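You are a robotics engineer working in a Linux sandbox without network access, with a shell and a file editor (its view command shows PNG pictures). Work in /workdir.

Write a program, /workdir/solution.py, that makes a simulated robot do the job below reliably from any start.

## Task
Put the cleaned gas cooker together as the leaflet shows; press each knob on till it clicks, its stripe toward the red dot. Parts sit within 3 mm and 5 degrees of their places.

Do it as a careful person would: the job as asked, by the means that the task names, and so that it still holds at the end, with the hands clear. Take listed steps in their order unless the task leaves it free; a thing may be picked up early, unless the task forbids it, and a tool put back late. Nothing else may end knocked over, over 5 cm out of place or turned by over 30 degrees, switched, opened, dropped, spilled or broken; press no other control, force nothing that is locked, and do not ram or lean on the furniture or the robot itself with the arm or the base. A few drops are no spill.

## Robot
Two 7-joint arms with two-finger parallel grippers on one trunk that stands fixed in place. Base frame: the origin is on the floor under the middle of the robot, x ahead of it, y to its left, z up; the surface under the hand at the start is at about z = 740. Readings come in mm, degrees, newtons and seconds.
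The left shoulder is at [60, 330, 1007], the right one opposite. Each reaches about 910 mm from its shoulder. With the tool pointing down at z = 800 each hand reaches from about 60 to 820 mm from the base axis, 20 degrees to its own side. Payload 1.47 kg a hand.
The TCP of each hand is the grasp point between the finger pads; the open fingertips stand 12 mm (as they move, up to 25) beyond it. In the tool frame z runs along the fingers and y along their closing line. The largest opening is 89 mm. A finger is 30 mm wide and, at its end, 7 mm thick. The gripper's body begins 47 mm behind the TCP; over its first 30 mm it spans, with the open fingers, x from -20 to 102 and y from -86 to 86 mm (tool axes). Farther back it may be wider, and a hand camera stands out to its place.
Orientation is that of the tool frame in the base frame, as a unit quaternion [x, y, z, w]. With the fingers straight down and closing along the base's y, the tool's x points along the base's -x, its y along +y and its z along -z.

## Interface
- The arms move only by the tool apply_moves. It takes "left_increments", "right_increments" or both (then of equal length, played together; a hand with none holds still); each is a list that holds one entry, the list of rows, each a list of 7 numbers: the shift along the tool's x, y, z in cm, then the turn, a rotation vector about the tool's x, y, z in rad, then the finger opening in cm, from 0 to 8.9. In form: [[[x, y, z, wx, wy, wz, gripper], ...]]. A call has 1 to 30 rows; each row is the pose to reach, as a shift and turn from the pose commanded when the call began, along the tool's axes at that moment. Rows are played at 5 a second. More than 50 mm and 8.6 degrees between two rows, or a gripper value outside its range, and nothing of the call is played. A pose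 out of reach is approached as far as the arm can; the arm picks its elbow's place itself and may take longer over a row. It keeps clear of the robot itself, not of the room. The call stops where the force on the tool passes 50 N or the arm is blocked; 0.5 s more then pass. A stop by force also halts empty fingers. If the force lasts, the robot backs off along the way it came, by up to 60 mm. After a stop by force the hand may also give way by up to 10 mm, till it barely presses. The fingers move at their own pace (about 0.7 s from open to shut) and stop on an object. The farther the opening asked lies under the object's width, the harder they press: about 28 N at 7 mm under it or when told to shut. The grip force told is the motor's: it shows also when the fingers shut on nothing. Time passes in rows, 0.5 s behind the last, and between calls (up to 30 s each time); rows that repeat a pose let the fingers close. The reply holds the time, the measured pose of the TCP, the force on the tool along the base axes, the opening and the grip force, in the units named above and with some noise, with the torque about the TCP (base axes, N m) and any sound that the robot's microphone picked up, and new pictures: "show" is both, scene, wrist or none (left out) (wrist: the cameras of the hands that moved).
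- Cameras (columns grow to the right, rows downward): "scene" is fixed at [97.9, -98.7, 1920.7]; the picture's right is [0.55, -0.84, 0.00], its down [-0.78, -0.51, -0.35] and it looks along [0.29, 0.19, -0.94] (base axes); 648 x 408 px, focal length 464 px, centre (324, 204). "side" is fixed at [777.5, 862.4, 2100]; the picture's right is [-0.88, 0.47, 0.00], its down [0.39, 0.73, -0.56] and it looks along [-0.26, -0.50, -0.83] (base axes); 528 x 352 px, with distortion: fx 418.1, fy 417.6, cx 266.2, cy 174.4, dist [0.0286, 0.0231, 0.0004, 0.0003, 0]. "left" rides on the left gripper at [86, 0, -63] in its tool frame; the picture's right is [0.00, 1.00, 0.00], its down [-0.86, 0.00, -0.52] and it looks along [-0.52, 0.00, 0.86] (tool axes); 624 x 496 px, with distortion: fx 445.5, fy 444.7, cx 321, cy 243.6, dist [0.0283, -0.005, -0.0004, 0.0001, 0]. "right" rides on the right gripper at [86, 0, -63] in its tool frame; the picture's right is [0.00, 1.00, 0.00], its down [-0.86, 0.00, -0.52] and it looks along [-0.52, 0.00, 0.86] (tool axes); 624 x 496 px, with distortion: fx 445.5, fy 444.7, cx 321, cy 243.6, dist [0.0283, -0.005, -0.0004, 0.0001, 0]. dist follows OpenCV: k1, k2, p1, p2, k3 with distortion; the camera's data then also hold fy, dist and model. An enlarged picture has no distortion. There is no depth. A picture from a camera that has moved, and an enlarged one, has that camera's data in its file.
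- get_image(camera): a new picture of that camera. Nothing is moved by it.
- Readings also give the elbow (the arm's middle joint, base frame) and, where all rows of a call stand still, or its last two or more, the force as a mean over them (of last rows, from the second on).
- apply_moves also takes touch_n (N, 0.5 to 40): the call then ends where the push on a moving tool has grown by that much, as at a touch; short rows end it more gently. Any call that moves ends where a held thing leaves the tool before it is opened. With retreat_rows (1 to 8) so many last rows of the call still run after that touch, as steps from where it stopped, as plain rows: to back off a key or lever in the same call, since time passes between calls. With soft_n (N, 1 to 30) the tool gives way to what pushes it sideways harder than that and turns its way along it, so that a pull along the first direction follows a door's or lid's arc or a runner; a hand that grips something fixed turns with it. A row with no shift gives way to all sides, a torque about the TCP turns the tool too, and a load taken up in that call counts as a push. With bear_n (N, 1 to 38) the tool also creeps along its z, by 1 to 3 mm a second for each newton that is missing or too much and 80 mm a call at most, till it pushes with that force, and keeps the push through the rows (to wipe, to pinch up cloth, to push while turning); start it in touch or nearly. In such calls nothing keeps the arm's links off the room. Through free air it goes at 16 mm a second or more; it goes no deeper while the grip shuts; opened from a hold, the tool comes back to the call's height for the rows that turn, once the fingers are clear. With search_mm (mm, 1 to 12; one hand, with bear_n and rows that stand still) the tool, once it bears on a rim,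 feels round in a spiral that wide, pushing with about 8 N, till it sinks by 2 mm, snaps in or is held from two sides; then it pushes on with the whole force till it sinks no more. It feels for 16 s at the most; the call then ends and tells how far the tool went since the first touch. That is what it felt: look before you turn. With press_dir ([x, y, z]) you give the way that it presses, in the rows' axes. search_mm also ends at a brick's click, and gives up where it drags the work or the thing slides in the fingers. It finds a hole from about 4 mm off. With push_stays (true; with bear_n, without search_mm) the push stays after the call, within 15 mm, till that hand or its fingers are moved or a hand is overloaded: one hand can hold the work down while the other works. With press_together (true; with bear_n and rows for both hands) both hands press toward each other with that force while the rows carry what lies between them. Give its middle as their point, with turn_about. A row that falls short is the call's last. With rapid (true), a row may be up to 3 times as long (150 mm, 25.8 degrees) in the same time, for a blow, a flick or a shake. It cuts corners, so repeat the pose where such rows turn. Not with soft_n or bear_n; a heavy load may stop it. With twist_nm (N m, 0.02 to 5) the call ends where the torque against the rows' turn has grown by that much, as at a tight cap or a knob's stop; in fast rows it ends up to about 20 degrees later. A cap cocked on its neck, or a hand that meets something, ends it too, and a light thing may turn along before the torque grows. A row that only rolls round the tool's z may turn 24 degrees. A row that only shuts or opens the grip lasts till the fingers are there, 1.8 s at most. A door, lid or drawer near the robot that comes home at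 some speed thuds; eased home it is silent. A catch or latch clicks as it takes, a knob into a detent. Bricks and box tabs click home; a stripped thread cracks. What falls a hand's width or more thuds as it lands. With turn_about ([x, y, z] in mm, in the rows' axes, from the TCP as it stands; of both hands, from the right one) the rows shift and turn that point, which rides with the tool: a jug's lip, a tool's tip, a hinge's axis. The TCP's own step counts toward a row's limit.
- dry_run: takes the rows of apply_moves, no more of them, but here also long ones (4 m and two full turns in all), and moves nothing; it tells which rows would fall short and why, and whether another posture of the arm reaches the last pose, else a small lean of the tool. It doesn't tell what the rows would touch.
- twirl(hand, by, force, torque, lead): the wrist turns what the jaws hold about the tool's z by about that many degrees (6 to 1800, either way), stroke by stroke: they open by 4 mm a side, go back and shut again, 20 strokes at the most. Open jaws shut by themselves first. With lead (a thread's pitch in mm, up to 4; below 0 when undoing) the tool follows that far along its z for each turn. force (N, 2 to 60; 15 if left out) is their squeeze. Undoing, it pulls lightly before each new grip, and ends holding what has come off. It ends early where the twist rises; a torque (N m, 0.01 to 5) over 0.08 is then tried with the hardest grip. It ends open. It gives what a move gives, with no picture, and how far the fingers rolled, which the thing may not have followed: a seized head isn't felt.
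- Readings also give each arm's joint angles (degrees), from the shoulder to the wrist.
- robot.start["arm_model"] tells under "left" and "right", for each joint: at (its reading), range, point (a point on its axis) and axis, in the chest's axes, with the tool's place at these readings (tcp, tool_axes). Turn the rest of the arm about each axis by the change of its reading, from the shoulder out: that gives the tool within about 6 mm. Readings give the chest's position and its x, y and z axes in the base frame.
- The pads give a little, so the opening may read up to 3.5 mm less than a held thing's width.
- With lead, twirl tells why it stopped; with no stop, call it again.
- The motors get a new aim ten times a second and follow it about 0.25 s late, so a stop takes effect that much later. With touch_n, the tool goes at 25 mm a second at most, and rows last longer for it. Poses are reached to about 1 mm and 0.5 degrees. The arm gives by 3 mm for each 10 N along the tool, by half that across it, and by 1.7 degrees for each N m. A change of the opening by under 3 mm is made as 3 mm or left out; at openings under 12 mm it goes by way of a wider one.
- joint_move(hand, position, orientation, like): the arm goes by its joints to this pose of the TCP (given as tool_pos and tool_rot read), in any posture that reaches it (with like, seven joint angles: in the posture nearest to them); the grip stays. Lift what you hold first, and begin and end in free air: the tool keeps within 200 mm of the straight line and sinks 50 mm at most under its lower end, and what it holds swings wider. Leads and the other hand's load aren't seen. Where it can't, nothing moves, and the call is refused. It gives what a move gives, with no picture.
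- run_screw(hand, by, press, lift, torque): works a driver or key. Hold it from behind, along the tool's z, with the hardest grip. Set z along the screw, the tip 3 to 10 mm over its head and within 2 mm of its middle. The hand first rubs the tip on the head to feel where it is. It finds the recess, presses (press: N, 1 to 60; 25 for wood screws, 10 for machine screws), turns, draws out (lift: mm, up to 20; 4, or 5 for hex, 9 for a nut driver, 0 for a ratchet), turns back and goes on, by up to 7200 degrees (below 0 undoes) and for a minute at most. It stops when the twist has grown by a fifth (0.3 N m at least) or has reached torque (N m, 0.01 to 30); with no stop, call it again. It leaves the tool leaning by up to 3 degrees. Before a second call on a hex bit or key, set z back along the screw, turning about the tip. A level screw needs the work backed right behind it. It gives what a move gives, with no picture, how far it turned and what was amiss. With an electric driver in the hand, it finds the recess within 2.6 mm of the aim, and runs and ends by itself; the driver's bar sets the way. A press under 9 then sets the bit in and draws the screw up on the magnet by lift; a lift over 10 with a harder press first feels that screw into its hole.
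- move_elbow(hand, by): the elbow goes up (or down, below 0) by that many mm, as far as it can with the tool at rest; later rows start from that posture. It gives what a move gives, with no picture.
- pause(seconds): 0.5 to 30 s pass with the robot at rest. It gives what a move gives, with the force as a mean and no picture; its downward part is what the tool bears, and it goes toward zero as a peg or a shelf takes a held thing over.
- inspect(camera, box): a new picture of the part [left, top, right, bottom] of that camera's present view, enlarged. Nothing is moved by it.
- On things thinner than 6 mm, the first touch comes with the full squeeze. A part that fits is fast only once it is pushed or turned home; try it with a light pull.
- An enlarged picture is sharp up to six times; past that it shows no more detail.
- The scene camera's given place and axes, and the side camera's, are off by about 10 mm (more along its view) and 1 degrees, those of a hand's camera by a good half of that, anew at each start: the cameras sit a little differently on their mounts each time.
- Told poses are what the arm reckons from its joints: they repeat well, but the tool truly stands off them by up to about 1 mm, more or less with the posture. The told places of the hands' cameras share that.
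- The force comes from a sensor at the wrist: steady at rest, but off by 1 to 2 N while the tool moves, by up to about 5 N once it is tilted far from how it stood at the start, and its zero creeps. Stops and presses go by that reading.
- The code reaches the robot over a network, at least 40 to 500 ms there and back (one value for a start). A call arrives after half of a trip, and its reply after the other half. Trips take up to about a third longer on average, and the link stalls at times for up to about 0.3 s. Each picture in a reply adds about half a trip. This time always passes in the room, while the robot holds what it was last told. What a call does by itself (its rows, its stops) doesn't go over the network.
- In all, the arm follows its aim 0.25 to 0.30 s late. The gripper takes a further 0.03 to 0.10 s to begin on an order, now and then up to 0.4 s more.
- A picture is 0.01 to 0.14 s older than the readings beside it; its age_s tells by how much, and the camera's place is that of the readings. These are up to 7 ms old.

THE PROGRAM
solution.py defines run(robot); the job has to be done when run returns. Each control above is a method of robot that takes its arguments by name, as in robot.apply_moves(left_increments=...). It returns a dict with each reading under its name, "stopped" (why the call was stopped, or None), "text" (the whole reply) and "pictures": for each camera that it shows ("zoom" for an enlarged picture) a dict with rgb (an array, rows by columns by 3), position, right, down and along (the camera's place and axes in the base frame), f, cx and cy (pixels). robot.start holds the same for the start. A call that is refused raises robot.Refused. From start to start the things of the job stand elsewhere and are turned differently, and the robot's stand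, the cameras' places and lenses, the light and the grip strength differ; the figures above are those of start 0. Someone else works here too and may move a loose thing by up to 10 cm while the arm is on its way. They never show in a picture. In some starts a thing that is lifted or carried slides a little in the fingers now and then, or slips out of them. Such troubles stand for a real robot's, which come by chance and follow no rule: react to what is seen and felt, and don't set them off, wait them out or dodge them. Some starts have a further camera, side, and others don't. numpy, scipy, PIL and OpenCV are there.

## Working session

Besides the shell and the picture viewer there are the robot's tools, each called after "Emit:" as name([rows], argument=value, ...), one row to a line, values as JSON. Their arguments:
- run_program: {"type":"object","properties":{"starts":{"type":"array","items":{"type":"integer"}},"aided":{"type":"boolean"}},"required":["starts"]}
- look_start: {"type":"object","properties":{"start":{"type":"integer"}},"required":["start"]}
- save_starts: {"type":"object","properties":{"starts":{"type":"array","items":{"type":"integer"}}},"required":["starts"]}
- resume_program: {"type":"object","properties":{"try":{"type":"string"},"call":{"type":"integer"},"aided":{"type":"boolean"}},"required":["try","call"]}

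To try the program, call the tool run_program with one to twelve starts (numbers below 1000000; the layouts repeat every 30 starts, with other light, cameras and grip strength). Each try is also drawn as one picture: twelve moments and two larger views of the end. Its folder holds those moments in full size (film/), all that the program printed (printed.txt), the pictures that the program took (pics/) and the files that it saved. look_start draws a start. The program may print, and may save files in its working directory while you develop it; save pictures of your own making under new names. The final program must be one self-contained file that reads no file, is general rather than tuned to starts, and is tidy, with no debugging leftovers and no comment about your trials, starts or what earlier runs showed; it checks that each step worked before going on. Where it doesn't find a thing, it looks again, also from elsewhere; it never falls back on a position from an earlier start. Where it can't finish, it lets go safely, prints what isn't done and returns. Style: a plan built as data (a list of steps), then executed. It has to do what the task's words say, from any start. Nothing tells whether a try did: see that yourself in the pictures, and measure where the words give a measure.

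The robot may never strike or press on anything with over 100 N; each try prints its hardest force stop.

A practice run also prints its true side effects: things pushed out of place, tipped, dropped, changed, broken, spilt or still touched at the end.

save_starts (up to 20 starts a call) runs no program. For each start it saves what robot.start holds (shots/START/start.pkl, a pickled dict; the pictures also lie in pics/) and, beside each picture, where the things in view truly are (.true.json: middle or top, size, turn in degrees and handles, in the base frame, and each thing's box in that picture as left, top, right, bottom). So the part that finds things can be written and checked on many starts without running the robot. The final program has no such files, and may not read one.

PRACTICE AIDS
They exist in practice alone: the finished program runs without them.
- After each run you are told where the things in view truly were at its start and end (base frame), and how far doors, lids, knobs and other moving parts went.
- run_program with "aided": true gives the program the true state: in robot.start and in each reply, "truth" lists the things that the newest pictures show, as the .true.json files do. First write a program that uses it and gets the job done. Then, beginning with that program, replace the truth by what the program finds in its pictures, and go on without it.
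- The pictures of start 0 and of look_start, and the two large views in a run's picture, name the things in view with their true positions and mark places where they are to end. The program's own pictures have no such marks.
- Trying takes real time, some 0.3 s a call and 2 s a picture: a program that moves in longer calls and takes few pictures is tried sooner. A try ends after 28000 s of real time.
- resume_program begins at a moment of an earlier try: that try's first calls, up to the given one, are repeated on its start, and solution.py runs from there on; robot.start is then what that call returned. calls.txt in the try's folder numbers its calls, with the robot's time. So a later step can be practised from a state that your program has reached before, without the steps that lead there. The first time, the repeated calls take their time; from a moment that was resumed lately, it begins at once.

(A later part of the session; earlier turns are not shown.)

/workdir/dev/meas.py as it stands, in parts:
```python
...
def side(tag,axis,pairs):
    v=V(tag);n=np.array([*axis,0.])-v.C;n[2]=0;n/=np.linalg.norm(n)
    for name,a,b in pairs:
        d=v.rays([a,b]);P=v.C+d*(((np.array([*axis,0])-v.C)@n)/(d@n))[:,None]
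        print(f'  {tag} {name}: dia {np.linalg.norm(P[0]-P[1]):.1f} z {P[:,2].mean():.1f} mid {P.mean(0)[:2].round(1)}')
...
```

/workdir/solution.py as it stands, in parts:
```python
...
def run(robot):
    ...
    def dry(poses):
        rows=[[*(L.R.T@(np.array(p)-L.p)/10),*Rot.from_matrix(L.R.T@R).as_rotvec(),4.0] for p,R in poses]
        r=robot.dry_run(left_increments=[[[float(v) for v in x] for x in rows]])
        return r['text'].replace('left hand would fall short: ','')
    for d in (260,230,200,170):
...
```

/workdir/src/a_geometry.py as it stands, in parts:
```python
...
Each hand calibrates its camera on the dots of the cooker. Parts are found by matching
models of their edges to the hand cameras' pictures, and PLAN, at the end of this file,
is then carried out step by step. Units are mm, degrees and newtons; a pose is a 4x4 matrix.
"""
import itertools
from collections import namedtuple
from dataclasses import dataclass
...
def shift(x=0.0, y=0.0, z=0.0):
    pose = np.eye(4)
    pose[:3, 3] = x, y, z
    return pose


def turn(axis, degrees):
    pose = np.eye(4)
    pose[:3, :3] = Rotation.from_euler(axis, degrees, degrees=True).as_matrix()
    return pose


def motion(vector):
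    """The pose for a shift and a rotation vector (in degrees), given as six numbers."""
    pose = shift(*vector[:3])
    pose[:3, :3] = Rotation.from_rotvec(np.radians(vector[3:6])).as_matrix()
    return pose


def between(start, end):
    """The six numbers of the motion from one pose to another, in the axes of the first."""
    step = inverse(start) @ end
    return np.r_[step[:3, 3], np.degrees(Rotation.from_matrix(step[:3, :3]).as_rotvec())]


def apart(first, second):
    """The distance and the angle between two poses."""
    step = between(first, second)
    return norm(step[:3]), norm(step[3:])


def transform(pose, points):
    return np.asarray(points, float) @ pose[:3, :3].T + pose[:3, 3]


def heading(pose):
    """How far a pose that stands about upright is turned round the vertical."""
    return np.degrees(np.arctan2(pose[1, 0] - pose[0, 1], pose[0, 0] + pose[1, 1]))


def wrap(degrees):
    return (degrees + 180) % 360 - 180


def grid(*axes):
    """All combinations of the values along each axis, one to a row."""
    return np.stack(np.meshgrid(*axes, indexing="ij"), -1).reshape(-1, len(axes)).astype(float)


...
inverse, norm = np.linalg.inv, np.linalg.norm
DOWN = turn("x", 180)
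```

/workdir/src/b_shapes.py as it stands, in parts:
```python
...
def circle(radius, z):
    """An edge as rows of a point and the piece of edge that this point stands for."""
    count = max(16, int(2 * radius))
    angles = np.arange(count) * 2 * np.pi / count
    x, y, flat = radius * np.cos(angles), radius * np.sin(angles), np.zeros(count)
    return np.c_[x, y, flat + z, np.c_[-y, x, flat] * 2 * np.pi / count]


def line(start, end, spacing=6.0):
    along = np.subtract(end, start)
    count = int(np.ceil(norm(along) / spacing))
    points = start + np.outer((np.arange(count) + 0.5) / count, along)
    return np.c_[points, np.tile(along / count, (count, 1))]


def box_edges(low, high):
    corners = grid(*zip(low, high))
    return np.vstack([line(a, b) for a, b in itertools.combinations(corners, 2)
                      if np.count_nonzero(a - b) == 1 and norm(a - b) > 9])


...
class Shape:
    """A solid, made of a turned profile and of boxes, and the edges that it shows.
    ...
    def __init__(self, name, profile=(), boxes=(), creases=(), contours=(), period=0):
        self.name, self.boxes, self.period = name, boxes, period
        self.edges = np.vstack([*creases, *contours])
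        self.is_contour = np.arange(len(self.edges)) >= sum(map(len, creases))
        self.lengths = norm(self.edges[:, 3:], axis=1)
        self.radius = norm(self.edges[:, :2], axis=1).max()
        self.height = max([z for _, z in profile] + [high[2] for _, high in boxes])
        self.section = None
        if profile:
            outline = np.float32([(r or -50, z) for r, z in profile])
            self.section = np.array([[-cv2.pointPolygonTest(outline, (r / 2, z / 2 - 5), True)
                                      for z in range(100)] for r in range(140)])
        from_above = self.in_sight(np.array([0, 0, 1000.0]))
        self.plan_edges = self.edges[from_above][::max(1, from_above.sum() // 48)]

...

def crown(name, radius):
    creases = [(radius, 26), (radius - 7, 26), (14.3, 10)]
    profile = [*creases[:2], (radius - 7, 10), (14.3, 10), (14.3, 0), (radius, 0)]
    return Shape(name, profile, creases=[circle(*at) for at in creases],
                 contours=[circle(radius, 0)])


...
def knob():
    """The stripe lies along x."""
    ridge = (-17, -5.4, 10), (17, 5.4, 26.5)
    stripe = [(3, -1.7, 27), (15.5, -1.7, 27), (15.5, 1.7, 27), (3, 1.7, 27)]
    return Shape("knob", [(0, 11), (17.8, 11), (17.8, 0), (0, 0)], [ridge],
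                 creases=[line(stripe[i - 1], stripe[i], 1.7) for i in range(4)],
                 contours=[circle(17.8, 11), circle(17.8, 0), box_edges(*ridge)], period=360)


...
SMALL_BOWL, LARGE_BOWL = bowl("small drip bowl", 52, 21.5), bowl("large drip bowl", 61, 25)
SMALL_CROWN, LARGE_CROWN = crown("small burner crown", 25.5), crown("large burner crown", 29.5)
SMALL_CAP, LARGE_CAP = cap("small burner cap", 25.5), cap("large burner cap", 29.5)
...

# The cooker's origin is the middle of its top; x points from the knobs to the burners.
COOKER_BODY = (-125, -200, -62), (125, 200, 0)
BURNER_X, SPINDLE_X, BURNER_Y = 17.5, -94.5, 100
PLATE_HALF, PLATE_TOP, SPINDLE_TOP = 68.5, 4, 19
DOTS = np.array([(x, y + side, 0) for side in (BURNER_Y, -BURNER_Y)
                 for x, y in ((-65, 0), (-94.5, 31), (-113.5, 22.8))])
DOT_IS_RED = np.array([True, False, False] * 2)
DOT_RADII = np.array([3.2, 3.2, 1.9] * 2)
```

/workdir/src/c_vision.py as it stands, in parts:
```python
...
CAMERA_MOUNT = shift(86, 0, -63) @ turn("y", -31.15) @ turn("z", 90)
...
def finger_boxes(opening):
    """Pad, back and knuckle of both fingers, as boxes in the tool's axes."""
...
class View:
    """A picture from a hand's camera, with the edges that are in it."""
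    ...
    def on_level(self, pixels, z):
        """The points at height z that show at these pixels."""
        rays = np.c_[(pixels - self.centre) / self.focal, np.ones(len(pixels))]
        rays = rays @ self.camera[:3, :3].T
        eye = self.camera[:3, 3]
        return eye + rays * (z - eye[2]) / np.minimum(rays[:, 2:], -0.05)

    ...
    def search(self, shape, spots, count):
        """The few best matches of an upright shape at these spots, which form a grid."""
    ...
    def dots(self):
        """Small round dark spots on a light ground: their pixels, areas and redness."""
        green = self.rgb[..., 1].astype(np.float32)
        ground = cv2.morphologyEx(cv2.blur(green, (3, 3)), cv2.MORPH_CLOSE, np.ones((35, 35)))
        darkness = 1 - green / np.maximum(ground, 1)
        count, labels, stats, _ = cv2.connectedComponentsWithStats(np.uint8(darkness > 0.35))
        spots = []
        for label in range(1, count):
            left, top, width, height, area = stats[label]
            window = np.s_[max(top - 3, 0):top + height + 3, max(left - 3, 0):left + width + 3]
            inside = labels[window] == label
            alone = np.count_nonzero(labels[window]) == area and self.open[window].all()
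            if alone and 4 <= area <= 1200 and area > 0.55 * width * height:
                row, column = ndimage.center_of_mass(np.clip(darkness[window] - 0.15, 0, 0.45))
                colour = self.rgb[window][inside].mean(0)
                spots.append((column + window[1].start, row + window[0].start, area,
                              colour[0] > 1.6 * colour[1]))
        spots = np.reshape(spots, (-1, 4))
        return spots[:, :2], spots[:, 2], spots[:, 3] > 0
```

```bash
cd /workdir && python3 - <<'EOF'
import re
s=open('src/b_shapes.py').read()
s=s.replace('''def crown(name, radius):
    creases = [(radius, 26), (radius - 7, 26), (14.3, 10)]
    profile = [*creases[:2], (radius - 7, 10), (14.3, 10), (14.3, 0), (radius, 0)]
    return Shape(name, profile, creases=[circle(*at) for at in creases],
                 contours=[circle(radius, 0)])
''','''def crown(name, radius, teeth):
    profile = [(radius, 26), (radius - 7, 26), (radius - 7, 10), (14.3, 10), (14.3, 0), (radius, 0)]
    tooth = rectangle((radius - 7, -1.8), (radius, 1.8), 26, spacing=3.6)
    turns = [turn("z", angle) for angle in np.arange(teeth) * 360 / teeth]
    tops = [transform(each, tooth.reshape(-1, 2, 3)).reshape(-1, 6) for each in turns]
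    return Shape(name, profile, creases=[*tops, circle(14.3, 10)], contours=[circle(radius, 0)],
                 period=360 / teeth)
''')
s=s.replace('''def box_edges(low, high):''','''def rectangle(low, high, z, spacing):
    corners = [(*low, z), (high[0], low[1], z), (*high, z), (low[0], high[1], z)]
    return np.vstack([line(corners[i - 1], corners[i], spacing) for i in range(4)])


def box_edges(low, high):''')
s=s.replace('''    stripe = [(3, -1.7, 27), (15.5, -1.7, 27), (15.5, 1.7, 27), (3, 1.7, 27)]
''','')
s=s.replace('''creases=[line(stripe[i - 1], stripe[i], 1.7) for i in range(4)],''','''creases=[rectangle((3, -1.7), (15.5, 1.7), 27, spacing=1.7)],''')
s=s.replace('''SMALL_CROWN, LARGE_CROWN = crown("small burner crown", 25.5), crown("large burner crown", 29.5)''','''SMALL_CROWN = crown("small burner crown", 25.5, teeth=28)
LARGE_CROWN = crown("large burner crown", 29.5, teeth=32)''')
s=s.replace('''        self.plan_edges = self.edges[from_above][::max(1, from_above.sum() // 48)]''','''        self.plan_edges = np.random.default_rng(0).permutation(self.edges[from_above])[:64]''')
open('src/b_shapes.py','w').write(s)
EOF
cat > src/d_hand.py <<'EOF'
# --------------------------------------------------------------------------- moving

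WIDE_OPEN = 89.0


class Trouble(Exception):
    """Something did not work as it should."""


def surface_points(boxes, spacing):
    """Points along the edges of these boxes."""
    pairs = [(a, b) for box in boxes for a, b in itertools.combinations(grid(*zip(*box)), 2)
             if np.count_nonzero(a - b) == 1]
    points = [np.linspace(a, b, int(norm(a - b) / spacing) + 2) for a, b in pairs]
    return np.unique(np.vstack(points), axis=0)


def hand_points(opening):
    """Points on the fingers, their links, the camera and the wrist, in the tool's axes."""
    links = opening / 2 + 42
    body = [((-20, -links, -77), (20, links, -47)), ((20, -16, -85), (104, 16, -44)),
            ((-40, -60, -150), (40, 60, -77)), ((-50, -50, -300), (50, 50, -150))]
    return np.vstack([surface_points(finger_boxes(opening), 11), surface_points(body, 36)])


def tool_pose(yaw, tilt=0.0):
    """Fingers down, the camera on the side of yaw, and the fingers tilted toward that side."""
    return turn("z", yaw) @ DOWN @ turn("y", tilt)


def subdivide(poses, step, turn_step=8.0):
    """The poses after the first, with enough others between them for steps of this size."""
    fine = []
    for start, end in zip(poses, poses[1:]):
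        distance, angle = apart(start, end)
        count = int(np.ceil(max(distance / step, angle / turn_step, 1)))
        whole = between(start, end)
        fine += [start @ motion(whole * (k + 1) / count) for k in range(count)]
    return fine


class Hand:
    """One arm, with its gripper and its camera."""

    def __init__(self, robot, side):
        self.robot, self.side = robot, side
        self.outward = 1 if side == "left" else -1
        self.shoulder = np.add(robot.start["chest position"], (60, 330 * self.outward, 0))
        self.camera_correction, self.offset = np.eye(4), np.zeros(3)
        self.ordered_opening = WIDE_OPEN
        self._read(robot.start)

    def _read(self, reply):
        self.told = shift(*reply[f"{self.side}_tool_pos"])
        self.told[:3, :3] = Rotation.from_quat(reply[f"{self.side}_tool_rot"]).as_matrix()
        self.opening = reply[f"{self.side}_gripper_width"]
        self.joints = reply[f"{self.side}_joint angles"]
        return reply

    @property
    def pose(self):
        """The tool's pose, in the frame that the camera's place is told in."""
        return shift(*self.offset) @ self.told

    def _increments(self, poses):
        steps = [between(self.pose, pose) for pose in poses]
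        rows = [[*step[:3] / 10, *np.radians(step[3:]), self.ordered_opening / 10] for step in steps]
        return {f"{self.side}_increments": [np.round(rows, 5).tolist()]}

    def play(self, poses, **options):
        return self._read(self.robot.apply_moves(**self._increments(poses), **options))

    def move(self, poses, step=40.0, **options):
        """Goes through these poses; gives the reason if it is stopped on the way."""
        rows = subdivide([self.pose, *poses], step)
        rows.append(rows[-1])
        for first in range(0, len(rows), 30):
            stopped = self.play(rows[first:first + 30], **options)["stopped"]
            if stopped:
                return stopped
        return None

    def can_follow(self, poses):
        every = 1 + len(poses) // 28
        rows = self._increments([*poses[every::every], poses[-1]])
        return "fall short" not in self.robot.dry_run(**rows)["text"]

    def settle(self, goal):
        """Goes to a pose nearby, and takes out most of what the joints' friction leaves."""
        stopped = self.move([goal], step=10)
        for _ in range(3):
            if stopped or apart(self.pose, goal)[0] < 0.45:
                break
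            stopped = self.move([self.pose @ motion(between(self.pose, goal) / 2)])
        if stopped or apart(self.pose, goal)[0] > 3:
            raise Trouble(stopped or f"the {self.side} hand fell short of its goal")

    def set_opening(self, opening):
        if opening != self.ordered_opening:
            self.ordered_opening = opening
            self.play([self.pose])

    def look(self):
        picture = self.play([self.pose], show="wrist")["pictures"][self.side]
        view = View(picture, self.camera_correction, self.opening)
        self.offset = view.tool[:3, 3] - self.told[:3, 3]
        return view

    def posture(self, pose):
        """With the elbow up: the wrist's bearing, its distance out and up, and the tool's roll."""
        x, y, up = transform(pose, (0, 0, -247)) - self.shoulder
        bearing = np.degrees(np.arctan2(y, x))
        return bearing, np.hypot(x, y), up, wrap(heading(pose @ DOWN) - bearing)

    def strain(self, pose):
        """Near 0 for an easy pose; from 1 on, too far, too near or too twisted for the arm."""
        _, out, up, roll = self.posture(pose)
        limits = (np.hypot(out - 76, up) - 580) / 62, (280 - out) / 90, (abs(roll) - 130) / 35
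        return max(0, *limits) ** 2 + abs(roll) / 3600

    def straighten_elbow(self):
        """Brings the elbow back up if it has drifted to one side."""
        if abs(self.joints[2]) < 25:
            return
        bearing, _, _, roll = self.posture(self.pose)
        _, lean, _, bend, _, pitch, _ = self.joints
        like = [-self.outward * bearing, lean, 0, bend, 0, pitch, self.outward * roll]
        orientation = Rotation.from_matrix(self.told[:3, :3]).as_quat().tolist()
        with contextlib.suppress(self.robot.Refused):
            self._read(self.robot.joint_move(hand=self.side, position=self.told[:3, 3].tolist(),
                                             orientation=orientation, like=list(map(float, like))))

    def crossing(self, start, goal):
        """Poses along a line that bends round the shoulder, with the wrist kept in its range."""
        (bearing, out, _, roll), (end_bearing, end_out, _, end_roll) = map(self.posture, (start, goal))
        swing = wrap(end_bearing - bearing) + end_roll - roll
        lean = between(turn("z", swing) @ start, goal) * (0, 0, 0, 1, 1, 1)
        way = goal[:3, 3] - start[:3, 3]
        count = int(max(norm(way) / 30, abs(swing) / 7, norm(lean) / 7)) + 1
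        poses = []
        for share in np.arange(1, count + 1) / count:
            pose = turn("z", swing * share) @ start @ motion(lean * share)
            pose[:3, 3] = start[:3, 3] + way * share
            here, distance = self.posture(pose)[:2]
            push = max(0, min(out, end_out, 260) - distance)
            poses.append(shift(*transform(turn("z", here), (push, 0, 0))) @ pose)
        return poses


EOF
cat > src/e_bench.py <<'EOF'
# ------------------------------------------------------------------------ the bench

TABLE_HEIGHT = 740.0
COOKER_VIEWPOINTS = ((470, 60), (470, -150), (470, 270), (330, 60), (640, 60))
# Spots to look down on, in the cooker's axes, for the left hand; the right hand mirrors them.
VIEWPOINTS = ((-110, 130), (-110, 450), (150, 400))
MORE_VIEWPOINTS = ((-190, 0), (-190, 290), (20, 330), (20, 580), (-230, 600), (280, 520), (120, 90))
# Views for calibration: the spot's y in the cooker's axes, the roll, the tilt and the distance.
CALIBRATION_VIEWS = ((0, 0, 31, 300), (20, 0, 0, 270), (100, 90, 0, 170), (100, 150, -15, 210),
                     (100, 0, 0, 160), (100, -90, 0, 170), (60, -140, 10, 260))


@dataclass(eq=False)
class Part:
    shape: Shape
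    pose: np.ndarray
    fitted: bool = False


def overlap(first, second):
    """Whether two things, given with shape and pose, would take up the same room."""
    gap = norm(first.pose[:2, 3] - second.pose[:2, 3])
    return gap < 0.7 * (first.shape.radius + second.shape.radius)


def pair_dots(view, cooker):
    """Pairs the cooker's dots with their pixels, given a rough pose of the cooker."""
    pixels, is_red = view.dots()
    seen = transform(inverse(cooker), view.on_level(pixels, cooker[2, 3]))
    best = np.zeros((0, 2), int)
    for offset in (seen[is_red, None] - DOTS[DOT_IS_RED]).reshape(-1, 3):
        near = norm(seen[:, None] - offset - DOTS, axis=2) < 8
        pairs = np.argwhere(near & (is_red[:, None] == DOT_IS_RED))
        if norm(offset) < 45 and len(pairs) > max(2, len(best)):
            best = pairs
    return DOTS[best[:, 1]], pixels[best[:, 0]]


def rough_cooker_pose(view):
    """The cooker's pose from its two red dots, or None if the view doesn't show them."""
    pixels, is_red = view.dots()
    reds = view.on_level(pixels[is_red], TABLE_HEIGHT + COOKER_HEIGHT)
    for left, right in itertools.permutations(reds, 2):
        x, y, _ = left - right
        pose = shift(*(left + right) / 2) @ turn("z", np.degrees(np.arctan2(-x, y)))
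        pose = pose @ shift(-DOTS[0, 0])
        if abs(np.hypot(x, y) - 2 * BURNER_Y) < 15 and len(pair_dots(view, pose)[0]) >= 4:
            return pose
    return None


def fit_camera(sightings, cooker):
    """The camera's correction and the cooker's pose that best explain these views of the dots."""
    def unpack(values):
        return motion(values[:6]), cooker @ motion([*values[6:9], 0, 0, values[9]])

    def misses(values):
        correction, pose = unpack(values)
        found = [view.pixels(transform(inverse(view.told @ correction) @ pose, dots)) - pixels
                 for view, dots, pixels in sightings]
        return np.r_[np.vstack(found).ravel(), values / (30, 30, 30, 3, 3, 3, 99, 99, 0.5, 99)]

    fit = optimize.least_squares(misses, np.zeros(10), loss="soft_l1", f_scale=0.7)
    if len(fit.fun) < 40 or np.median(np.abs(fit.fun[:-10])) > 1.2:
        raise Trouble("a hand's camera could not be calibrated on the cooker's dots")
    return unpack(fit.x)


class Bench:
    """The two hands, what they know of the things on the table, and their ways among them."""

    def __init__(self, robot):
        self.hands = [Hand(robot, "left"), Hand(robot, "right")]
        self.cooker = None
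        self.cooker_seen_by = {}
        self.parts = []
        self.working = None

    @property
    def table(self):
        return TABLE_HEIGHT if self.cooker is None else self.cooker[2, 3] - COOKER_HEIGHT

    def loose(self, shape):
        return [part for part in self.parts if part.shape is shape and not part.fitted]

    def clearance(self, points, without=None):
        """How far each of these points is from the cooker and the parts."""
        room = np.full(points.shape[:-1], 40.0)
        low = points[..., 2] < self.table + 170
        if self.cooker is None or not low.any():
            return room
        points = points[low]
        gaps = COOKER.distance(transform(inverse(self.cooker), points))
        for part in self.parts:
            local = transform(inverse(part.pose), points)
            near = norm(local, axis=1) < part.shape.radius + part.shape.height + 40
            if part is not without and near.any():
                gaps[near] = np.minimum(gaps[near], part.shape.distance(local[near]))
        room[low] = np.minimum(gaps, 40)
        return room

    def before_leaflet(self, pose):
        """The pose, drawn straight toward the robot till it is well in front of the leaflet."""
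        if self.cooker is None or pose[2, 3] > self.table + 310:
            return pose
        depth = transform(inverse(self.cooker), pose[:3, 3])[0]
        return shift(*self.cooker[:3, 0] * min(0, 30 - depth)) @ pose

    def route(self, hand, goal, load=None):
        """The way up, across and down to the goal, no higher than it needs; None if there is none.

        load is a held part's shape and its pose in the tool's axes.
        """
        points = hand_points(hand.opening)
        if load:
            points = np.vstack([points, transform(load.pose, load.shape.edges[::3, :3])])
        for height in self.table + np.arange(30, 330, 12):
            start, end = (shift(z=max(0, height - pose[2, 3])) @ pose for pose in (hand.pose, goal))
            corners = [start, end]
            if norm(end[:2, 3] - start[:2, 3]) > 40 or apart(start, end)[1] > 30:
                corners[1:1] = map(self.before_leaflet, corners)
            poses = [start] + [pose for leg in zip(corners, corners[1:]) for pose in hand.crossing(*leg)]
            swept = np.array([transform(pose, points) for pose in poses])
            if swept[..., 2].min() > self.table + 15 and self.clearance(swept).min() > 14:
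                easy = max(map(hand.strain, poses)) < max(1.2, hand.strain(start) + 0.1)
                return poses + [goal] if easy and hand.can_follow(poses + [goal]) else None
        return None

    def travel(self, hand, goals, load=None):
        """Takes the hand to the first of these goals that it has a way to, and gives its number."""
        if self.working not in (None, hand):
            self.park(self.working)
        self.working = hand
        for number, goal in enumerate(goals):
            poses = self.route(hand, goal, load)
            if poses:
                stopped = hand.move(poses, step=30 if load else 45)
                if stopped:
                    raise Trouble(stopped)
                return number
        raise Trouble(f"the {hand.side} hand found no way to its goal")

    def park(self, hand):
        spot = hand.shoulder + (230, 270 * hand.outward, 70)
        self.working = hand
        self.travel(hand, [shift(*spot) @ tool_pose(yaw * hand.outward) for yaw in (50, 0, 100)])
        hand.straighten_elbow()
        self.working = None

    def look_at(self, hand, spot, distance, tilt, roll=0):
        """A view with this spot in its middle, taken with about this roll of the wrist."""
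        bearing = np.degrees(np.arctan2(*(spot - hand.shoulder)[1::-1]))
        aim = transform(CAMERA_MOUNT, (0, 0, distance))
        goals = [shift(*spot) @ tool_pose(bearing + roll + change, tilt + lean) @ shift(*-aim)
                 for lean in (0, -15, 15) for change in (0, -30, 30, -60, 60, -100, 100, -140, 140)]
        hand.set_opening(WIDE_OPEN)
        self.travel(hand, [goal for goal in goals if hand.strain(goal) < 0.7])
        return hand.look()

    def look_down(self, hand, spot, distance=430):
        return self.look_at(hand, np.r_[spot[:2], self.table], distance, tilt=31)

    def find_cooker(self):
        hand = self.hands[0]
        for spot in COOKER_VIEWPOINTS:
            self.cooker = rough_cooker_pose(self.look_down(hand, spot, 450))
            if self.cooker is not None:
                return
        raise Trouble("the cooker was not found")

    def calibrate(self, hand):
        sightings = []
        for y, roll, tilt, distance in CALIBRATION_VIEWS:
            spot = transform(self.cooker, (SPINDLE_X + 10, y * hand.outward, 0))
            with contextlib.suppress(Trouble):
                view = self.look_at(hand, spot, distance, tilt, roll)
                sightings.append((view, *pair_dots(view, self.cooker)))
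        hand.camera_correction, self.cooker = fit_camera(sightings, self.cooker)
        self.cooker_seen_by[hand] = self.cooker


EOF
python3 - <<'EOF'
s=open('/workdir/src/a_geometry.py').read()
s=s.replace('import itertools\n','import contextlib\nimport itertools\n')
open('/workdir/src/a_geometry.py','w').write(s)
s=open('/workdir/src/c_vision.py').read()
s=s.replace('''their pixels, areas and redness."""''','''their pixels, and which of them are red."""''')
s=s.replace('''                spots.append((column + window[1].start, row + window[0].start, area,
                              colour[0] > 1.6 * colour[1]))
        spots = np.reshape(spots, (-1, 4))
        return spots[:, :2], spots[:, 2], spots[:, 3] > 0''','''                spots.append((column + window[1].start, row + window[0].start,
                              colour[0] > 1.6 * colour[1]))
        spots = np.reshape(spots, (-1, 3))
        return spots[:, :2], spots[:, 2] > 0''')
open('/workdir/src/c_vision.py','w').write(s)
s=open('/workdir/src/b_shapes.py').read()
i=s.index("# The cooker's origin")
s=s[:i]+'''# The cooker's origin is the middle of its top; x points from the knobs to the burners.
COOKER_HEIGHT, BURNER_X, SPINDLE_X, BURNER_Y = 62, 17.5, -94.5, 100
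COOKER_BODY = (-125, -200, -COOKER_HEIGHT), (125, 200, 0)
COOKER = Shape("cooker", contours=[box_edges(*COOKER_BODY)], boxes=[COOKER_BODY] + [
    ((x - half, y - half, 0), (x + half, y + half, top)) for y in (BURNER_Y, -BURNER_Y)
    for x, half, top in ((BURNER_X, 68.5, 4), (BURNER_X, 20, 22), (SPINDLE_X, 4, 19))])
DOTS = np.array([(x, y + side, 0) for side in (BURNER_Y, -BURNER_Y)
                 for x, y in ((-65, 0), (-94.5, 31), (-113.5, 22.8))])
DOT_IS_RED = np.array([True, False, False] * 2)


'''
open('/workdir/src/b_shapes.py','w').write(s)
EOF
cat > dev/rec.py <<'EOF'


# ---- development only
import pickle as _pk, time as _tm
LOG=[]
_look=Hand.look
def _rec_look(self):
    picture = self.play([self.pose], show="wrist")["pictures"][self.side]
    view = View(picture, self.camera_correction, self.opening)
    self.offset = view.tool[:3, 3] - self.told[:3, 3]
    import sys
    f=sys._getframe(1);names=[]
    while f and len(names)<4: names.append(f.f_code.co_name);f=f.f_back
    LOG.append(dict(pic=picture,side=self.side,w=self.opening,cal=self.camera_correction,told=self.told,by=names,q=self.joints,truth=self.last.get('truth'),t=self.last['time_s']))
    return view
Hand.look=_rec_look
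_read0=Hand._read
def _rec_read(self,reply):
    self.last=reply
    return _read0(self,reply)
Hand._read=_rec_read
def dump(): _pk.dump(LOG,open('log.pkl','wb'))
EOF
cat > dev/e6.py <<'EOF'
def run(robot):
    np.set_printoptions(precision=2,suppress=True,linewidth=200)
    b=Bench(robot)
    try:
        b.park(b.hands[1]);b.find_cooker();print('rough',b.cooker[:3,3],heading(b.cooker))
        for h in b.hands:
            b.calibrate(h);print(h.side,between(np.eye(4),h.camera_correction),b.cooker[:3,3],round(heading(b.cooker),2),h.offset)
            for x,y in VIEWPOINTS:
                b.look_down(h,transform(b.cooker,(x,y*h.outward,0)));print('  ',h.pose[:3,3],h.joints)
    finally: dump()
EOF
cat > build.sh <<'EOF'
#!/bin/bash
# build.sh [extra files]: concatenates the pieces
cd /workdir && cat src/*.py "$@" > solution.py && python3 -c "import solution"
EOF
chmod +x build.sh && ./build.sh dev/rec.py dev/e6.py
```

```text
(no output)
```

Emit:
run_program(starts=[1])

```text
start 1: the program crashed; ended at 1 s after 3 calls; force stops 0; side effects: none; picture: runs/008_start1/film.png
truly, at the start (base frame, mm): small drip bowl middle [554.0, 423.0, 747.0], turned -124.0 degrees; brass mixing tube middle [433.0, 307.0, 756.0], turned 22.0 degrees; small burner crown middle [637.0, -416.0, 753.0], turned 170.0 degrees; small burner cap middle [416.0, -394.0, 748.0], turned -57.0 degrees; pan support middle [790.0, 427.0, 770.0], turned 104.0 degrees; chrome knob ring middle [412.0, 226.0, 744.0], turned -92.0 degrees; large drip bowl middle [465.0, -199.0, 747.0], turned -63.0 degrees; brass mixing tube middle [427.0, -80.0, 756.0], turned 105.0 degrees; large burner crown middle [553.0, 562.0, 753.0], turned -83.0 degrees; large burner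 cap middle [434.0, 555.0, 748.0], turned -64.0 degrees; pan support middle [753.0, -242.0, 770.0], turned -23.0 degrees; chrome knob ring middle [411.0, -13.0, 744.0], turned -85.0 degrees; gas knob middle [414.0, 146.0, 753.0], turned -174.0 degrees; gas knob middle [440.0, 90.0, 753.0], turned 1.0 degrees; two-ring gas cooker middle [605.0, 100.0, 782.0], turned -90.0 degrees
truly, at the end (base frame, mm): small drip bowl middle [554.0, 423.0, 747.0], turned -124.0 degrees; brass mixing tube middle [433.0, 307.0, 756.0], turned 22.0 degrees; small burner crown middle [637.0, -416.0, 753.0], turned 170.0 degrees; small burner cap middle [416.0, -394.0, 748.0], turned -57.0 degrees; pan support middle [790.0, 427.0, 770.0], turned 104.0 degrees; chrome knob ring middle [412.0, 226.0, 744.0], turned -92.0 degrees; large drip bowl middle [465.0, -199.0, 747.0], turned -63.0 degrees; brass mixing tube middle [427.0, -80.0, 756.0], turned 105.0 degrees; large burner crown middle [553.0, 562.0, 753.0], turned -83.0 degrees; large burner cap middle [434.0, 555.0, 748.0], turned -64.0 degrees; pan support middle [753.0, -242.0, 770.0], turned -23.0 degrees; chrome knob ring middle [411.0, -13.0, 744.0], turned -85.0 degrees; gas knob middle [414.0, 146.0, 753.0], turned -174.0 degrees; gas knob middle [440.0, 90.0, 753.0], turned 1.0 degrees; two-ring gas cooker middle [605.0, 100.0, 782.0], turned -90.0 degrees
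Traceback (most recent call last):
  File "solution.py", line 793, in run
    b.park(b.hands[1]);b.find_cooker();print('rough',b.cooker[:3,3],heading(b.cooker))
    ~~~~~~^^^^^^^^^^^^
  File "solution.py", line 731, in park
    self.travel(hand, [shift(*spot) @ tool_pose(yaw * hand.outward) for yaw in (50, 0, 100)])
    ~~~~~~~~~~~^^^^^^^^^^^^^^^^^^^^^^^^^^^^^^^^^^^^^^^^^^^^^^^^^^^^^^^^^^^^^^^^^^^^^^^^^^^^^^
  File "solution.py", line 726, in travel
    raise Trouble(f"the {hand.side} hand found no way to its goal")
<run_path>.Trouble: the right hand found no way to its goal
```

```bash
cd /workdir && cut -c1-400 runs/008_start1/calls.txt; grep -n "dry" -A3 dev/e5.py dev/e1.py | head -20; grep -i "reach\|short" runs/007_start3/printed.txt | cut -c1-500 | head -8
```

```text
1 0.1 s dry_run
2 0.3 s dry_run
3 0.5 s dry_run
dev/e5.py:5:    def dry(poses):
dev/e5.py-6-        rows=[[*(L.R.T@(np.array(p)-L.p)/10),*Rot.from_matrix(L.R.T@R).as_rotvec(),4.0] for p,R in poses]
dev/e5.py:7:        r=robot.dry_run(left_increments=[[[float(v) for v in x] for x in rows]])
dev/e5.py-8-        return r['text'].replace('left hand would fall short: ','')
dev/e5.py-9-    for d in (260,230,200,170):
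dev/e5.py-10-        for yaw,tilt in ((0,0),(90,0),(150,0),(0,-20),(90,'r')):
--
dev/e5.py:12:            print(d,yaw,tilt,dry([([420,330,950],R),([60+d,330,900],R),([60+d,330,830],R),([60+d,330,765],R)])[:170])
dev/e5.py-13-    for d in (690,705,720):
dev/e5.py:14:        print(d,dry([([60+d,330,900],down(0)),([60+d,330,800],down(0))])[:200])
dev/e5.py-15-    for p in ([240,0],[240,-100],[300,-200],[240,150]):
dev/e5.py-16-        for yaw in (0,-90,-170):
dev/e5.py:17:            print(p,yaw,dry([([420,200,950],down(yaw/2)),([*p,900],down(yaw)),([*p,765],down(yaw))])[:170])
dev/e5.py-18-    L.go([245,330,900],down(0),hold=2);print(L.st())
dev/e5.py-19-    L.go([245,330,780],down(0),hold=2);print(L.st());robot.get_image(camera='side')
dev/e5.py-20-    L.go([245,330,900],down(0),hold=2);print(L.st())
--
dev/e1.py:4:    r=robot.dry_run(left_increments=[[[0,0,0,0,0,3.0,8.9]]]);print(r['text'],list(r))
dev/e1.py:5:    r=robot.dry_run(left_increments=[[[0,0,0,0,0,-3.0,8.9]]]);print(r['text'])
dev/e1.py:6:    r=robot.dry_run(left_increments=[[[-50,0,0,0,0,0,8.9]]]);print(r['text'])
260 0 0 every row is in reach
260 90 0 every row is in reach
260 150 0 every row is in reach
260 0 -20 every row is in reach
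260 90 r every row is in reach
230 0 0 every row is in reach
230 90 0 every row is in reach
230 150 0 every row is in reach
```

```bash
cd /workdir && cut -c1-300 runs/007_start3/printed.txt | sed -n 8,50p; cat >> dev/rec.py <<'EOF'
def _can(self, poses):
    every = 1 + len(poses) // 28
    rows = self._increments([*poses[every::every], poses[-1]])
    t=self.robot.dry_run(**rows)["text"]
    if "fall short" in t: print('DRY',self.side,self.pose[:3,3].round(),poses[-1][:3,3].round(),np.round(self.posture(self.pose)),np.round(self.posture(poses[-1])),self.joints,len(poses),t[:300])
    return "fall short" not in t
Hand.can_follow=_can
EOF
./build.sh dev/rec.py dev/e6.py; python3 - <<'EOF'
import pickle,types,numpy as np
from solution import *
d=pickle.load(open('shots/1/start.pkl','rb'))
r=types.SimpleNamespace(start=d)
h=Hand(r,'right');print(h.posture(h.pose),h.joints)
g=shift(290,-600,1077)@tool_pose(-50)
for p in h.crossing(h.pose,g): print(p[:3,3].round(),np.round(h.posture(p)),round(h.strain(p),2))
EOF
```

```text
230 90 0 every row is in reach
230 150 0 every row is in reach
230 0 -20 every row is in reach
230 90 r every row is in reach
200 0 0 every row is in reach
200 90 0 every row is in reach
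200 150 0 every row is in reach
200 0 -20 every row is in reach
200 90 r every row is in reach
170 0 0 row 4 (row 4: joint 2, 4 at its end (1 is at the shoulder); short by 25.0 mm and 0.0 degrees; another posture of the arm reaches the last pose)
170 90 0 row 4 (row 4: joint 2, 4 at its end (1 is at the shoulder); short by 25.0 mm and 0.0 degrees; another posture of the arm reaches the last pose)
170 150 0 row 3, 4 (row 3: the arm would meet the robot's body; short by 22.0 mm and 0.0 degrees; another posture of the arm reaches the last pose)
170 0 -20 every row is in reach
170 90 r every row is in reach
690 every row is in reach
705 every row is in reach
720 row 1 (row 1: the arm is stretched; short by 10.0 mm and 0.0 degrees; another posture of the arm reaches the last pose)
[240, 0] 0 every row is in reach
[240, 0] -90 every row is in reach
[240, 0] -170 every row is in reach
[240, -100] 0 every row is in reach
[240, -100] -90 every row is in reach
[240, -100] -170 every row is in reach
[300, -200] 0 every row is in reach
[300, -200] -90 every row is in reach
[300, -200] -170 every row is in reach
[240, 150] 0 every row is in reach
[240, 150] -90 every row is in reach
[240, 150] -170 every row is in reach
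left p=[245.2 330.5 898.9] yaw=-0.2 q=[-0.3, -64.3, 0.5, 173.0, 0.2, 71.1, -0.3] w=88.7 F=[ 0.1  0.  -0.1] stopped=None
left p=[243.9 330.  780.3] yaw=-0.1 q=[42.3, -69.6, -72.1, 180.0, -72.2, 69.6, 42.3] w=88.7 F=[-0.1 -0.3 -0.1] stopped=None
left p=[245.7 330.5 900.1] yaw=0.2 q=[48.5, -82.5, -42.2, 168.8, -41.4, 90.7, 41.2] w=88.7 F=[ 0.  -0.2 -0.2] stopped=None
left p=[520.3 149.7 899.7] yaw=-0.2 q=[131.9, -33.0, -100.9, 115.6, -37.3, 63.0, 47.8] w=88.7 F=[-0.3 -0.1 -0.1] stopped=None
(np.float64(36.63470403695532), np.float64(399.52336602506745), np.float64(350.80000000000007), np.float64(143.36529596304467)) [47.0, -14.9, -8.7, 108.6, -2.3, 86.1, -141.2]
[ 378. -107. 1110.] [ 35. 388. 350. 138.] 0.09
[ 375. -122. 1109.] [ 33. 377. 349. 133.] 0.04
[ 372. -138. 1108.] [ 32. 367. 348. 127.] 0.04
[ 370. -153. 1107.] [ 30. 357. 347. 122.] 0.03
[ 367. -168. 1106.] [ 28. 347. 346. 117.] 0.03
[ 364. -184. 1105.] [ 26. 337. 345. 113.] 0.03
[ 361. -199. 1104.] [ 23. 328. 344. 108.] 0.03
[ 359. -215. 1103.] [ 21. 320. 343. 103.] 0.03
[ 356. -230. 1102.] [ 19. 312. 342.  99.] 0.03
[ 353. -246. 1101.] [ 16. 305. 341.  94.] 0.03
[ 350. -261. 1100.] [ 13. 298. 340.  90.] 0.02
[ 348. -276. 1099.] [ 11. 293. 338.  86.] 0.02
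[ 345. -292. 1098.] [  8. 287. 337.  82.] 0.02
[ 342. -307. 1097.] [  5. 283. 336.  78.] 0.02
[ 339. -323. 1095.] [  1. 280. 335.  74.] 0.02
[ 337. -338. 1094.] [ -2. 277. 334.  70.] 0.02
[ 334. -353. 1093.] [ -5. 275. 333.  66.] 0.02
[ 331. -369. 1092.] [ -8. 274. 332.  63.] 0.02
[ 328. -384. 1091.] [-11. 274. 331.  59.] 0.02
[ 326. -400. 1090.] [-15. 275. 330.  55.] 0.02
[ 323. -415. 1089.] [-18. 276. 329.  52.] 0.02
[ 320. -430. 1088.] [-21. 279. 328.  48.] 0.01
[ 317. -446. 1087.] [-24. 282. 327.  44.] 0.01
[ 315. -461. 1086.] [-27. 287. 326.  40.] 0.01
[ 312. -477. 1085.] [-30. 292. 325.  36.] 0.01
[ 309. -492. 1084.] [-33. 297. 324.  32.] 0.01
[ 306. -508. 1083.] [-36. 304. 323.  28.] 0.01
[ 304. -523. 1082.] [-38. 311. 322.  23.] 0.01
[ 301. -538. 1081.] [-41. 319. 321.  19.] 0.01
[ 298. -554. 1080.] [-43. 327. 320.  14.] 0.0
[ 295. -569. 1079.] [-45. 336. 319.   9.] 0.0
[ 293. -585. 1078.] [-48. 345. 318.   5.] 0.0
[ 290. -600. 1077.] [-50. 355. 317.  -0.] 0.0
```

Emit:
run_program(starts=[1])

```text
start 1: the program crashed; ended at 1 s after 3 calls; force stops 0; side effects: none; picture: runs/009_start1/film.png
truly, at the start (base frame, mm): small drip bowl middle [554.0, 423.0, 747.0], turned -124.0 degrees; brass mixing tube middle [433.0, 307.0, 756.0], turned 22.0 degrees; small burner crown middle [637.0, -416.0, 753.0], turned 170.0 degrees; small burner cap middle [416.0, -394.0, 748.0], turned -57.0 degrees; pan support middle [790.0, 427.0, 770.0], turned 104.0 degrees; chrome knob ring middle [412.0, 226.0, 744.0], turned -92.0 degrees; large drip bowl middle [465.0, -199.0, 747.0], turned -63.0 degrees; brass mixing tube middle [427.0, -80.0, 756.0], turned 105.0 degrees; large burner crown middle [553.0, 562.0, 753.0], turned -83.0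 degrees; large burner cap middle [434.0, 555.0, 748.0], turned -64.0 degrees; pan support middle [753.0, -242.0, 770.0], turned -23.0 degrees; chrome knob ring middle [411.0, -13.0, 744.0], turned -85.0 degrees; gas knob middle [414.0, 146.0, 753.0], turned -174.0 degrees; gas knob middle [440.0, 90.0, 753.0], turned 1.0 degrees; two-ring gas cooker middle [605.0, 100.0, 782.0], turned -90.0 degrees
truly, at the end (base frame, mm): small drip bowl middle [554.0, 423.0, 747.0], turned -124.0 degrees; brass mixing tube middle [433.0, 307.0, 756.0], turned 22.0 degrees; small burner crown middle [637.0, -416.0, 753.0], turned 170.0 degrees; small burner cap middle [416.0, -394.0, 748.0], turned -57.0 degrees; pan support middle [790.0, 427.0, 770.0], turned 104.0 degrees; chrome knob ring middle [412.0, 226.0, 744.0], turned -92.0 degrees; large drip bowl middle [465.0, -199.0, 747.0], turned -63.0 degrees; brass mixing tube middle [427.0, -80.0, 756.0], turned 105.0 degrees; large burner crown middle [553.0, 562.0, 753.0], turned -83.0 degrees; large burner cap middle [434.0, 555.0, 748.0], turned -64.0 degrees; pan support middle [753.0, -242.0, 770.0], turned -23.0 degrees; chrome knob ring middle [411.0, -13.0, 744.0], turned -85.0 degrees; gas knob middle [414.0, 146.0, 753.0], turned -174.0 degrees; gas knob middle [440.0, 90.0, 753.0], turned 1.0 degrees; two-ring gas cooker middle [605.0, 100.0, 782.0], turned -90.0 degrees
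DRY right [ 381.  -91. 1111.] [ 290. -600. 1077.] [ 37. 400. 351. 143.] [-50. 355. 317.  -0.] [47.0, -14.9, -8.7, 108.6, -2.3, 86.1, -141.2] 37 right hand would fall short: row 14, 15, 16, 17, 18, 19 (row 14: the arm would meet the robot's body; short by 11.0 mm and 118.0 degrees; another posture of the arm reaches the last pose)
DRY right [ 381.  -91. 1111.] [ 290. -600. 1077.] [ 37. 400. 351. 143.] [-50. 355. 317.  50.] [47.0, -14.9, -8.7, 108.6, -2.3, 86.1, -141.2] 30 right hand would fall short: row 14, 15 (row 14: the arm would meet the robot's body; short by 9.0 mm and 154.0 degrees; another posture of the arm reaches the last pose)
DRY right [ 381.  -91. 1111.] [ 290. -600. 1077.] [ 37. 400. 351. 143.] [-50. 355. 317. -50.] [47.0, -14.9, -8.7, 108.6, -2.3, 86.1, -141.2] 45 right hand would fall short: row 14, 15, 16, 17, 18, 19, 20, 21, 22, 23 (row 14: the arm would meet the robot's body; short by 7.0 mm and 101.0 degrees; another posture of the arm reaches the last pose)
Traceback (most recent call last):
  File "solution.py", line 800, in run
    b.park(b.hands[1]);b.find_cooker();print('rough',b.cooker[:3,3],heading(b.cooker))
    ~~~~~~^^^^^^^^^^^^
  File "solution.py", line 731, in park
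    self.travel(hand, [shift(*spot) @ tool_pose(yaw * hand.outward) for yaw in (50, 0, 100)])
    ~~~~~~~~~~~^^^^^^^^^^^^^^^^^^^^^^^^^^^^^^^^^^^^^^^^^^^^^^^^^^^^^^^^^^^^^^^^^^^^^^^^^^^^^^
  File "solution.py", line 726, in travel
    raise Trouble(f"the {hand.side} hand found no way to its goal")
<run_path>.Trouble: the right hand found no way to its goal
```

```bash
cd /workdir && cat > dev/e7.py <<'EOF'
def run(robot):
    import re
    b=Bench(robot)
    L,R=b.hands
    print(L.move(L.crossing(L.pose,shift(400,640,1060)@tool_pose(45))),L.joints)
    print(R.move(R.crossing(R.pose,shift(520,-330,1000)@tool_pose(0))),R.joints)
    for z in (770,880,1000,1080):
      for tilt,roll in ((0,0),(0,90),(0,-90),(31,0)):
        out=[]
        for bearing in (-75,-60,-45,-30,-15,0,20,40,60,80):
            def P(r,be=bearing): 
                p=tool_pose(be+roll,tilt);w=R.shoulder+transform(turn('z',be),(r,0,0));p[:3,3]=w+247*p[:3,2];p[2,3]=z;return p
            poses=R.crossing(R.pose,P(460));poses=poses[2::3][:10]+[P(r) for r in range(460,150,-20)]
            n=len(poses)-16
            t=robot.dry_run(**R._increments(poses))['text']
            m=re.search(r'\(row (\d+): ([^;]*); short by ([\d.]+) mm and ([\d.]+)',t)
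            out.append(f"{bearing}:{460-20*(int(m[1])-n-1)}{m[2].replace('the arm would meet the robot','B')[:9]}/{float(m[4]):.0f}" if m else f'{bearing}:ok')
        print(z,tilt,roll,' '.join(out))
EOF
./build.sh dev/rec.py dev/e7.py
```

```text
(no output)
```

Emit:
run_program(starts=[1])

```text
start 1: the program ran to its end; ended at 39 s after 163 calls; force stops 0; side effects: none; picture: runs/010_start1/film.png
truly, at the start (base frame, mm): small drip bowl middle [554.0, 423.0, 747.0], turned -124.0 degrees; brass mixing tube middle [433.0, 307.0, 756.0], turned 22.0 degrees; small burner crown middle [637.0, -416.0, 753.0], turned 170.0 degrees; small burner cap middle [416.0, -394.0, 748.0], turned -57.0 degrees; pan support middle [790.0, 427.0, 770.0], turned 104.0 degrees; chrome knob ring middle [412.0, 226.0, 744.0], turned -92.0 degrees; large drip bowl middle [465.0, -199.0, 747.0], turned -63.0 degrees; brass mixing tube middle [427.0, -80.0, 756.0], turned 105.0 degrees; large burner crown middle [553.0, 562.0, 753.0], turned -83.0 degrees; large burner cap middle [434.0, 555.0, 748.0], turned -64.0 degrees; pan support middle [753.0, -242.0, 770.0], turned -23.0 degrees; chrome knob ring middle [411.0, -13.0, 744.0], turned -85.0 degrees; gas knob middle [414.0, 146.0, 753.0], turned -174.0 degrees; gas knob middle [440.0, 90.0, 753.0], turned 1.0 degrees; two-ring gas cooker middle [605.0, 100.0, 782.0], turned -90.0 degrees
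truly, at the end (base frame, mm): small drip bowl middle [554.0, 423.0, 747.0], turned -124.0 degrees; brass mixing tube middle [433.0, 307.0, 756.0], turned 22.0 degrees; small burner crown middle [637.0, -416.0, 753.0], turned 170.0 degrees; small burner cap middle [416.0, -394.0, 748.0], turned -57.0 degrees; pan support middle [790.0, 427.0, 770.0], turned 104.0 degrees; chrome knob ring middle [412.0, 226.0, 744.0], turned -92.0 degrees; large drip bowl middle [465.0, -199.0, 747.0], turned -63.0 degrees; brass mixing tube middle [427.0, -80.0, 756.0], turned 105.0 degrees; large burner crown middle [553.0, 562.0, 753.0], turned -83.0 degrees; large burner cap middle [434.0, 555.0, 748.0], turned -64.0 degrees; pan support middle [753.0, -242.0, 770.0], turned -23.0 degrees; chrome knob ring middle [411.0, -13.0, 744.0], turned -85.0 degrees; gas knob middle [414.0, 146.0, 753.0], turned -174.0 degrees; gas knob middle [440.0, 90.0, 753.0], turned 1.0 degrees
None [21.5, -8.4, -59.6, 106.1, -7.3, 78.1, 8.6]
None [14.3, -3.0, -14.1, 114.7, -0.7, 68.2, 0.6]
770 0 0 -75:160joint 4 a/0 -60:160joint 4 a/0 -45:160joint 4 a/0 -30:160joint 4 a/0 -15:180B's body/0 0:180B's body/0 20:180B's body/0 40:180B's body/0 60:180B's body/0 80:200B's body/0
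770 0 90 -75:160joint 4 a/0 -60:160joint 4 a/0 -45:160joint 4 a/0 -30:160joint 4 a/0 -15:160joint 4 a/0 0:160joint 4 a/0 20:160joint 4 a/0 40:160joint 4 a/0 60:160joint 4 a/0 80:200B's body/0
770 0 -90 -75:180B's body/0 -60:180B's body/0 -45:180B's body/0 -30:180B's body/0 -15:180B's body/0 0:180B's body/0 20:180B's body/0 40:180B's body/0 60:180B's body/0 80:200B's body/0
770 31 0 -75:ok -60:ok -45:ok -30:ok -15:ok 0:ok 20:ok 40:ok 60:ok 80:ok
880 0 0 -75:ok -60:ok -45:ok -30:ok -15:ok 0:ok 20:ok 40:ok 60:ok 80:ok
880 0 90 -75:ok -60:ok -45:ok -30:ok -15:ok 0:ok 20:ok 40:ok 60:ok 80:ok
880 0 -90 -75:ok -60:ok -45:ok -30:ok -15:ok 0:ok 20:ok 40:ok 60:ok 80:ok
880 31 0 -75:ok -60:ok -45:ok -30:ok -15:ok 0:ok 20:ok 40:ok 60:ok 80:160B's body/0
1000 0 0 -75:ok -60:ok -45:ok -30:ok -15:ok 0:ok 20:ok 40:ok 60:ok 80:ok
1000 0 90 -75:ok -60:ok -45:ok -30:ok -15:ok 0:ok 20:ok 40:ok 60:ok 80:ok
1000 0 -90 -75:ok -60:ok -45:ok -30:ok -15:ok 0:ok 20:ok 40:ok 60:ok 80:ok
1000 31 0 -75:ok -60:ok -45:ok -30:ok -15:ok 0:ok 20:ok 40:ok 60:ok 80:ok
1080 0 0 -75:ok -60:ok -45:ok -30:ok -15:ok 0:ok 20:ok 40:ok 60:ok 80:ok
1080 0 90 -75:ok -60:ok -45:ok -30:ok -15:ok 0:ok 20:ok 40:ok 60:ok 80:ok
1080 0 -90 -75:ok -60:ok -45:ok -30:ok -15:ok 0:ok 20:ok 40:ok 60:ok 80:ok
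1080 31 0 -75:ok -60:ok -45:ok -30:ok -15:ok 0:ok 20:ok 40:ok 60:ok 80:ok
```

```bash
cd /workdir && cat runs/010_start1/printed.txt
```

```text
None [21.5, -8.4, -59.6, 106.1, -7.3, 78.1, 8.6]
None [14.3, -3.0, -14.1, 114.7, -0.7, 68.2, 0.6]
770 0 0 -75:160joint 4 a/0 -60:160joint 4 a/0 -45:160joint 4 a/0 -30:160joint 4 a/0 -15:180B's body/0 0:180B's body/0 20:180B's body/0 40:180B's body/0 60:180B's body/0 80:200B's body/0
770 0 90 -75:160joint 4 a/0 -60:160joint 4 a/0 -45:160joint 4 a/0 -30:160joint 4 a/0 -15:160joint 4 a/0 0:160joint 4 a/0 20:160joint 4 a/0 40:160joint 4 a/0 60:160joint 4 a/0 80:200B's body/0
770 0 -90 -75:180B's body/0 -60:180B's body/0 -45:180B's body/0 -30:180B's body/0 -15:180B's body/0 0:180B's body/0 20:180B's body/0 40:180B's body/0 60:180B's body/0 80:200B's body/0
770 31 0 -75:ok -60:ok -45:ok -30:ok -15:ok 0:ok 20:ok 40:ok 60:ok 80:ok
880 0 0 -75:ok -60:ok -45:ok -30:ok -15:ok 0:ok 20:ok 40:ok 60:ok 80:ok
880 0 90 -75:ok -60:ok -45:ok -30:ok -15:ok 0:ok 20:ok 40:ok 60:ok 80:ok
880 0 -90 -75:ok -60:ok -45:ok -30:ok -15:ok 0:ok 20:ok 40:ok 60:ok 80:ok
880 31 0 -75:ok -60:ok -45:ok -30:ok -15:ok 0:ok 20:ok 40:ok 60:ok 80:160B's body/0
1000 0 0 -75:ok -60:ok -45:ok -30:ok -15:ok 0:ok 20:ok 40:ok 60:ok 80:ok
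1000 0 90 -75:ok -60:ok -45:ok -30:ok -15:ok 0:ok 20:ok 40:ok 60:ok 80:ok
1000 0 -90 -75:ok -60:ok -45:ok -30:ok -15:ok 0:ok 20:ok 40:ok 60:ok 80:ok
1000 31 0 -75:ok -60:ok -45:ok -30:ok -15:ok 0:ok 20:ok 40:ok 60:ok 80:ok
1080 0 0 -75:ok -60:ok -45:ok -30:ok -15:ok 0:ok 20:ok 40:ok 60:ok 80:ok
1080 0 90 -75:ok -60:ok -45:ok -30:ok -15:ok 0:ok 20:ok 40:ok 60:ok 80:ok
1080 0 -90 -75:ok -60:ok -45:ok -30:ok -15:ok 0:ok 20:ok 40:ok 60:ok 80:ok
1080 31 0 -75:ok -60:ok -45:ok -30:ok -15:ok 0:ok 20:ok 40:ok 60:ok 80:ok
```

```bash
cd /workdir && python3 - <<'EOF'
s=open('src/d_hand.py').read()
old=s[s.index("    def _increments(self, poses):"):s.index("    def play(self")]
new='''    def _increments(self, poses):
        rows, last = [], np.zeros(3)
        for pose in poses:
            way, rotation = np.split(between(self.pose, pose), 2)
            other_way_round = rotation * (1 - 360 / max(norm(rotation), 1e-9))
            last = min(rotation, other_way_round, key=lambda vector: norm(vector - last))
            rows.append([*way / 10, *np.radians(last), self.ordered_opening / 10])
        return {f"{self.side}_increments": [np.round(rows, 5).tolist()]}

'''
s=s.replace(old,new)
open('src/d_hand.py','w').write(s)
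s=open('dev/e6.py').read()
s=s.replace("b.park(b.hands[1]);","b.park(b.hands[1]);b.hands[0].straighten_elbow();")
open('dev/e6.py','w').write(s)
EOF
./build.sh dev/rec.py dev/e6.py
```

```text
(no output)
```

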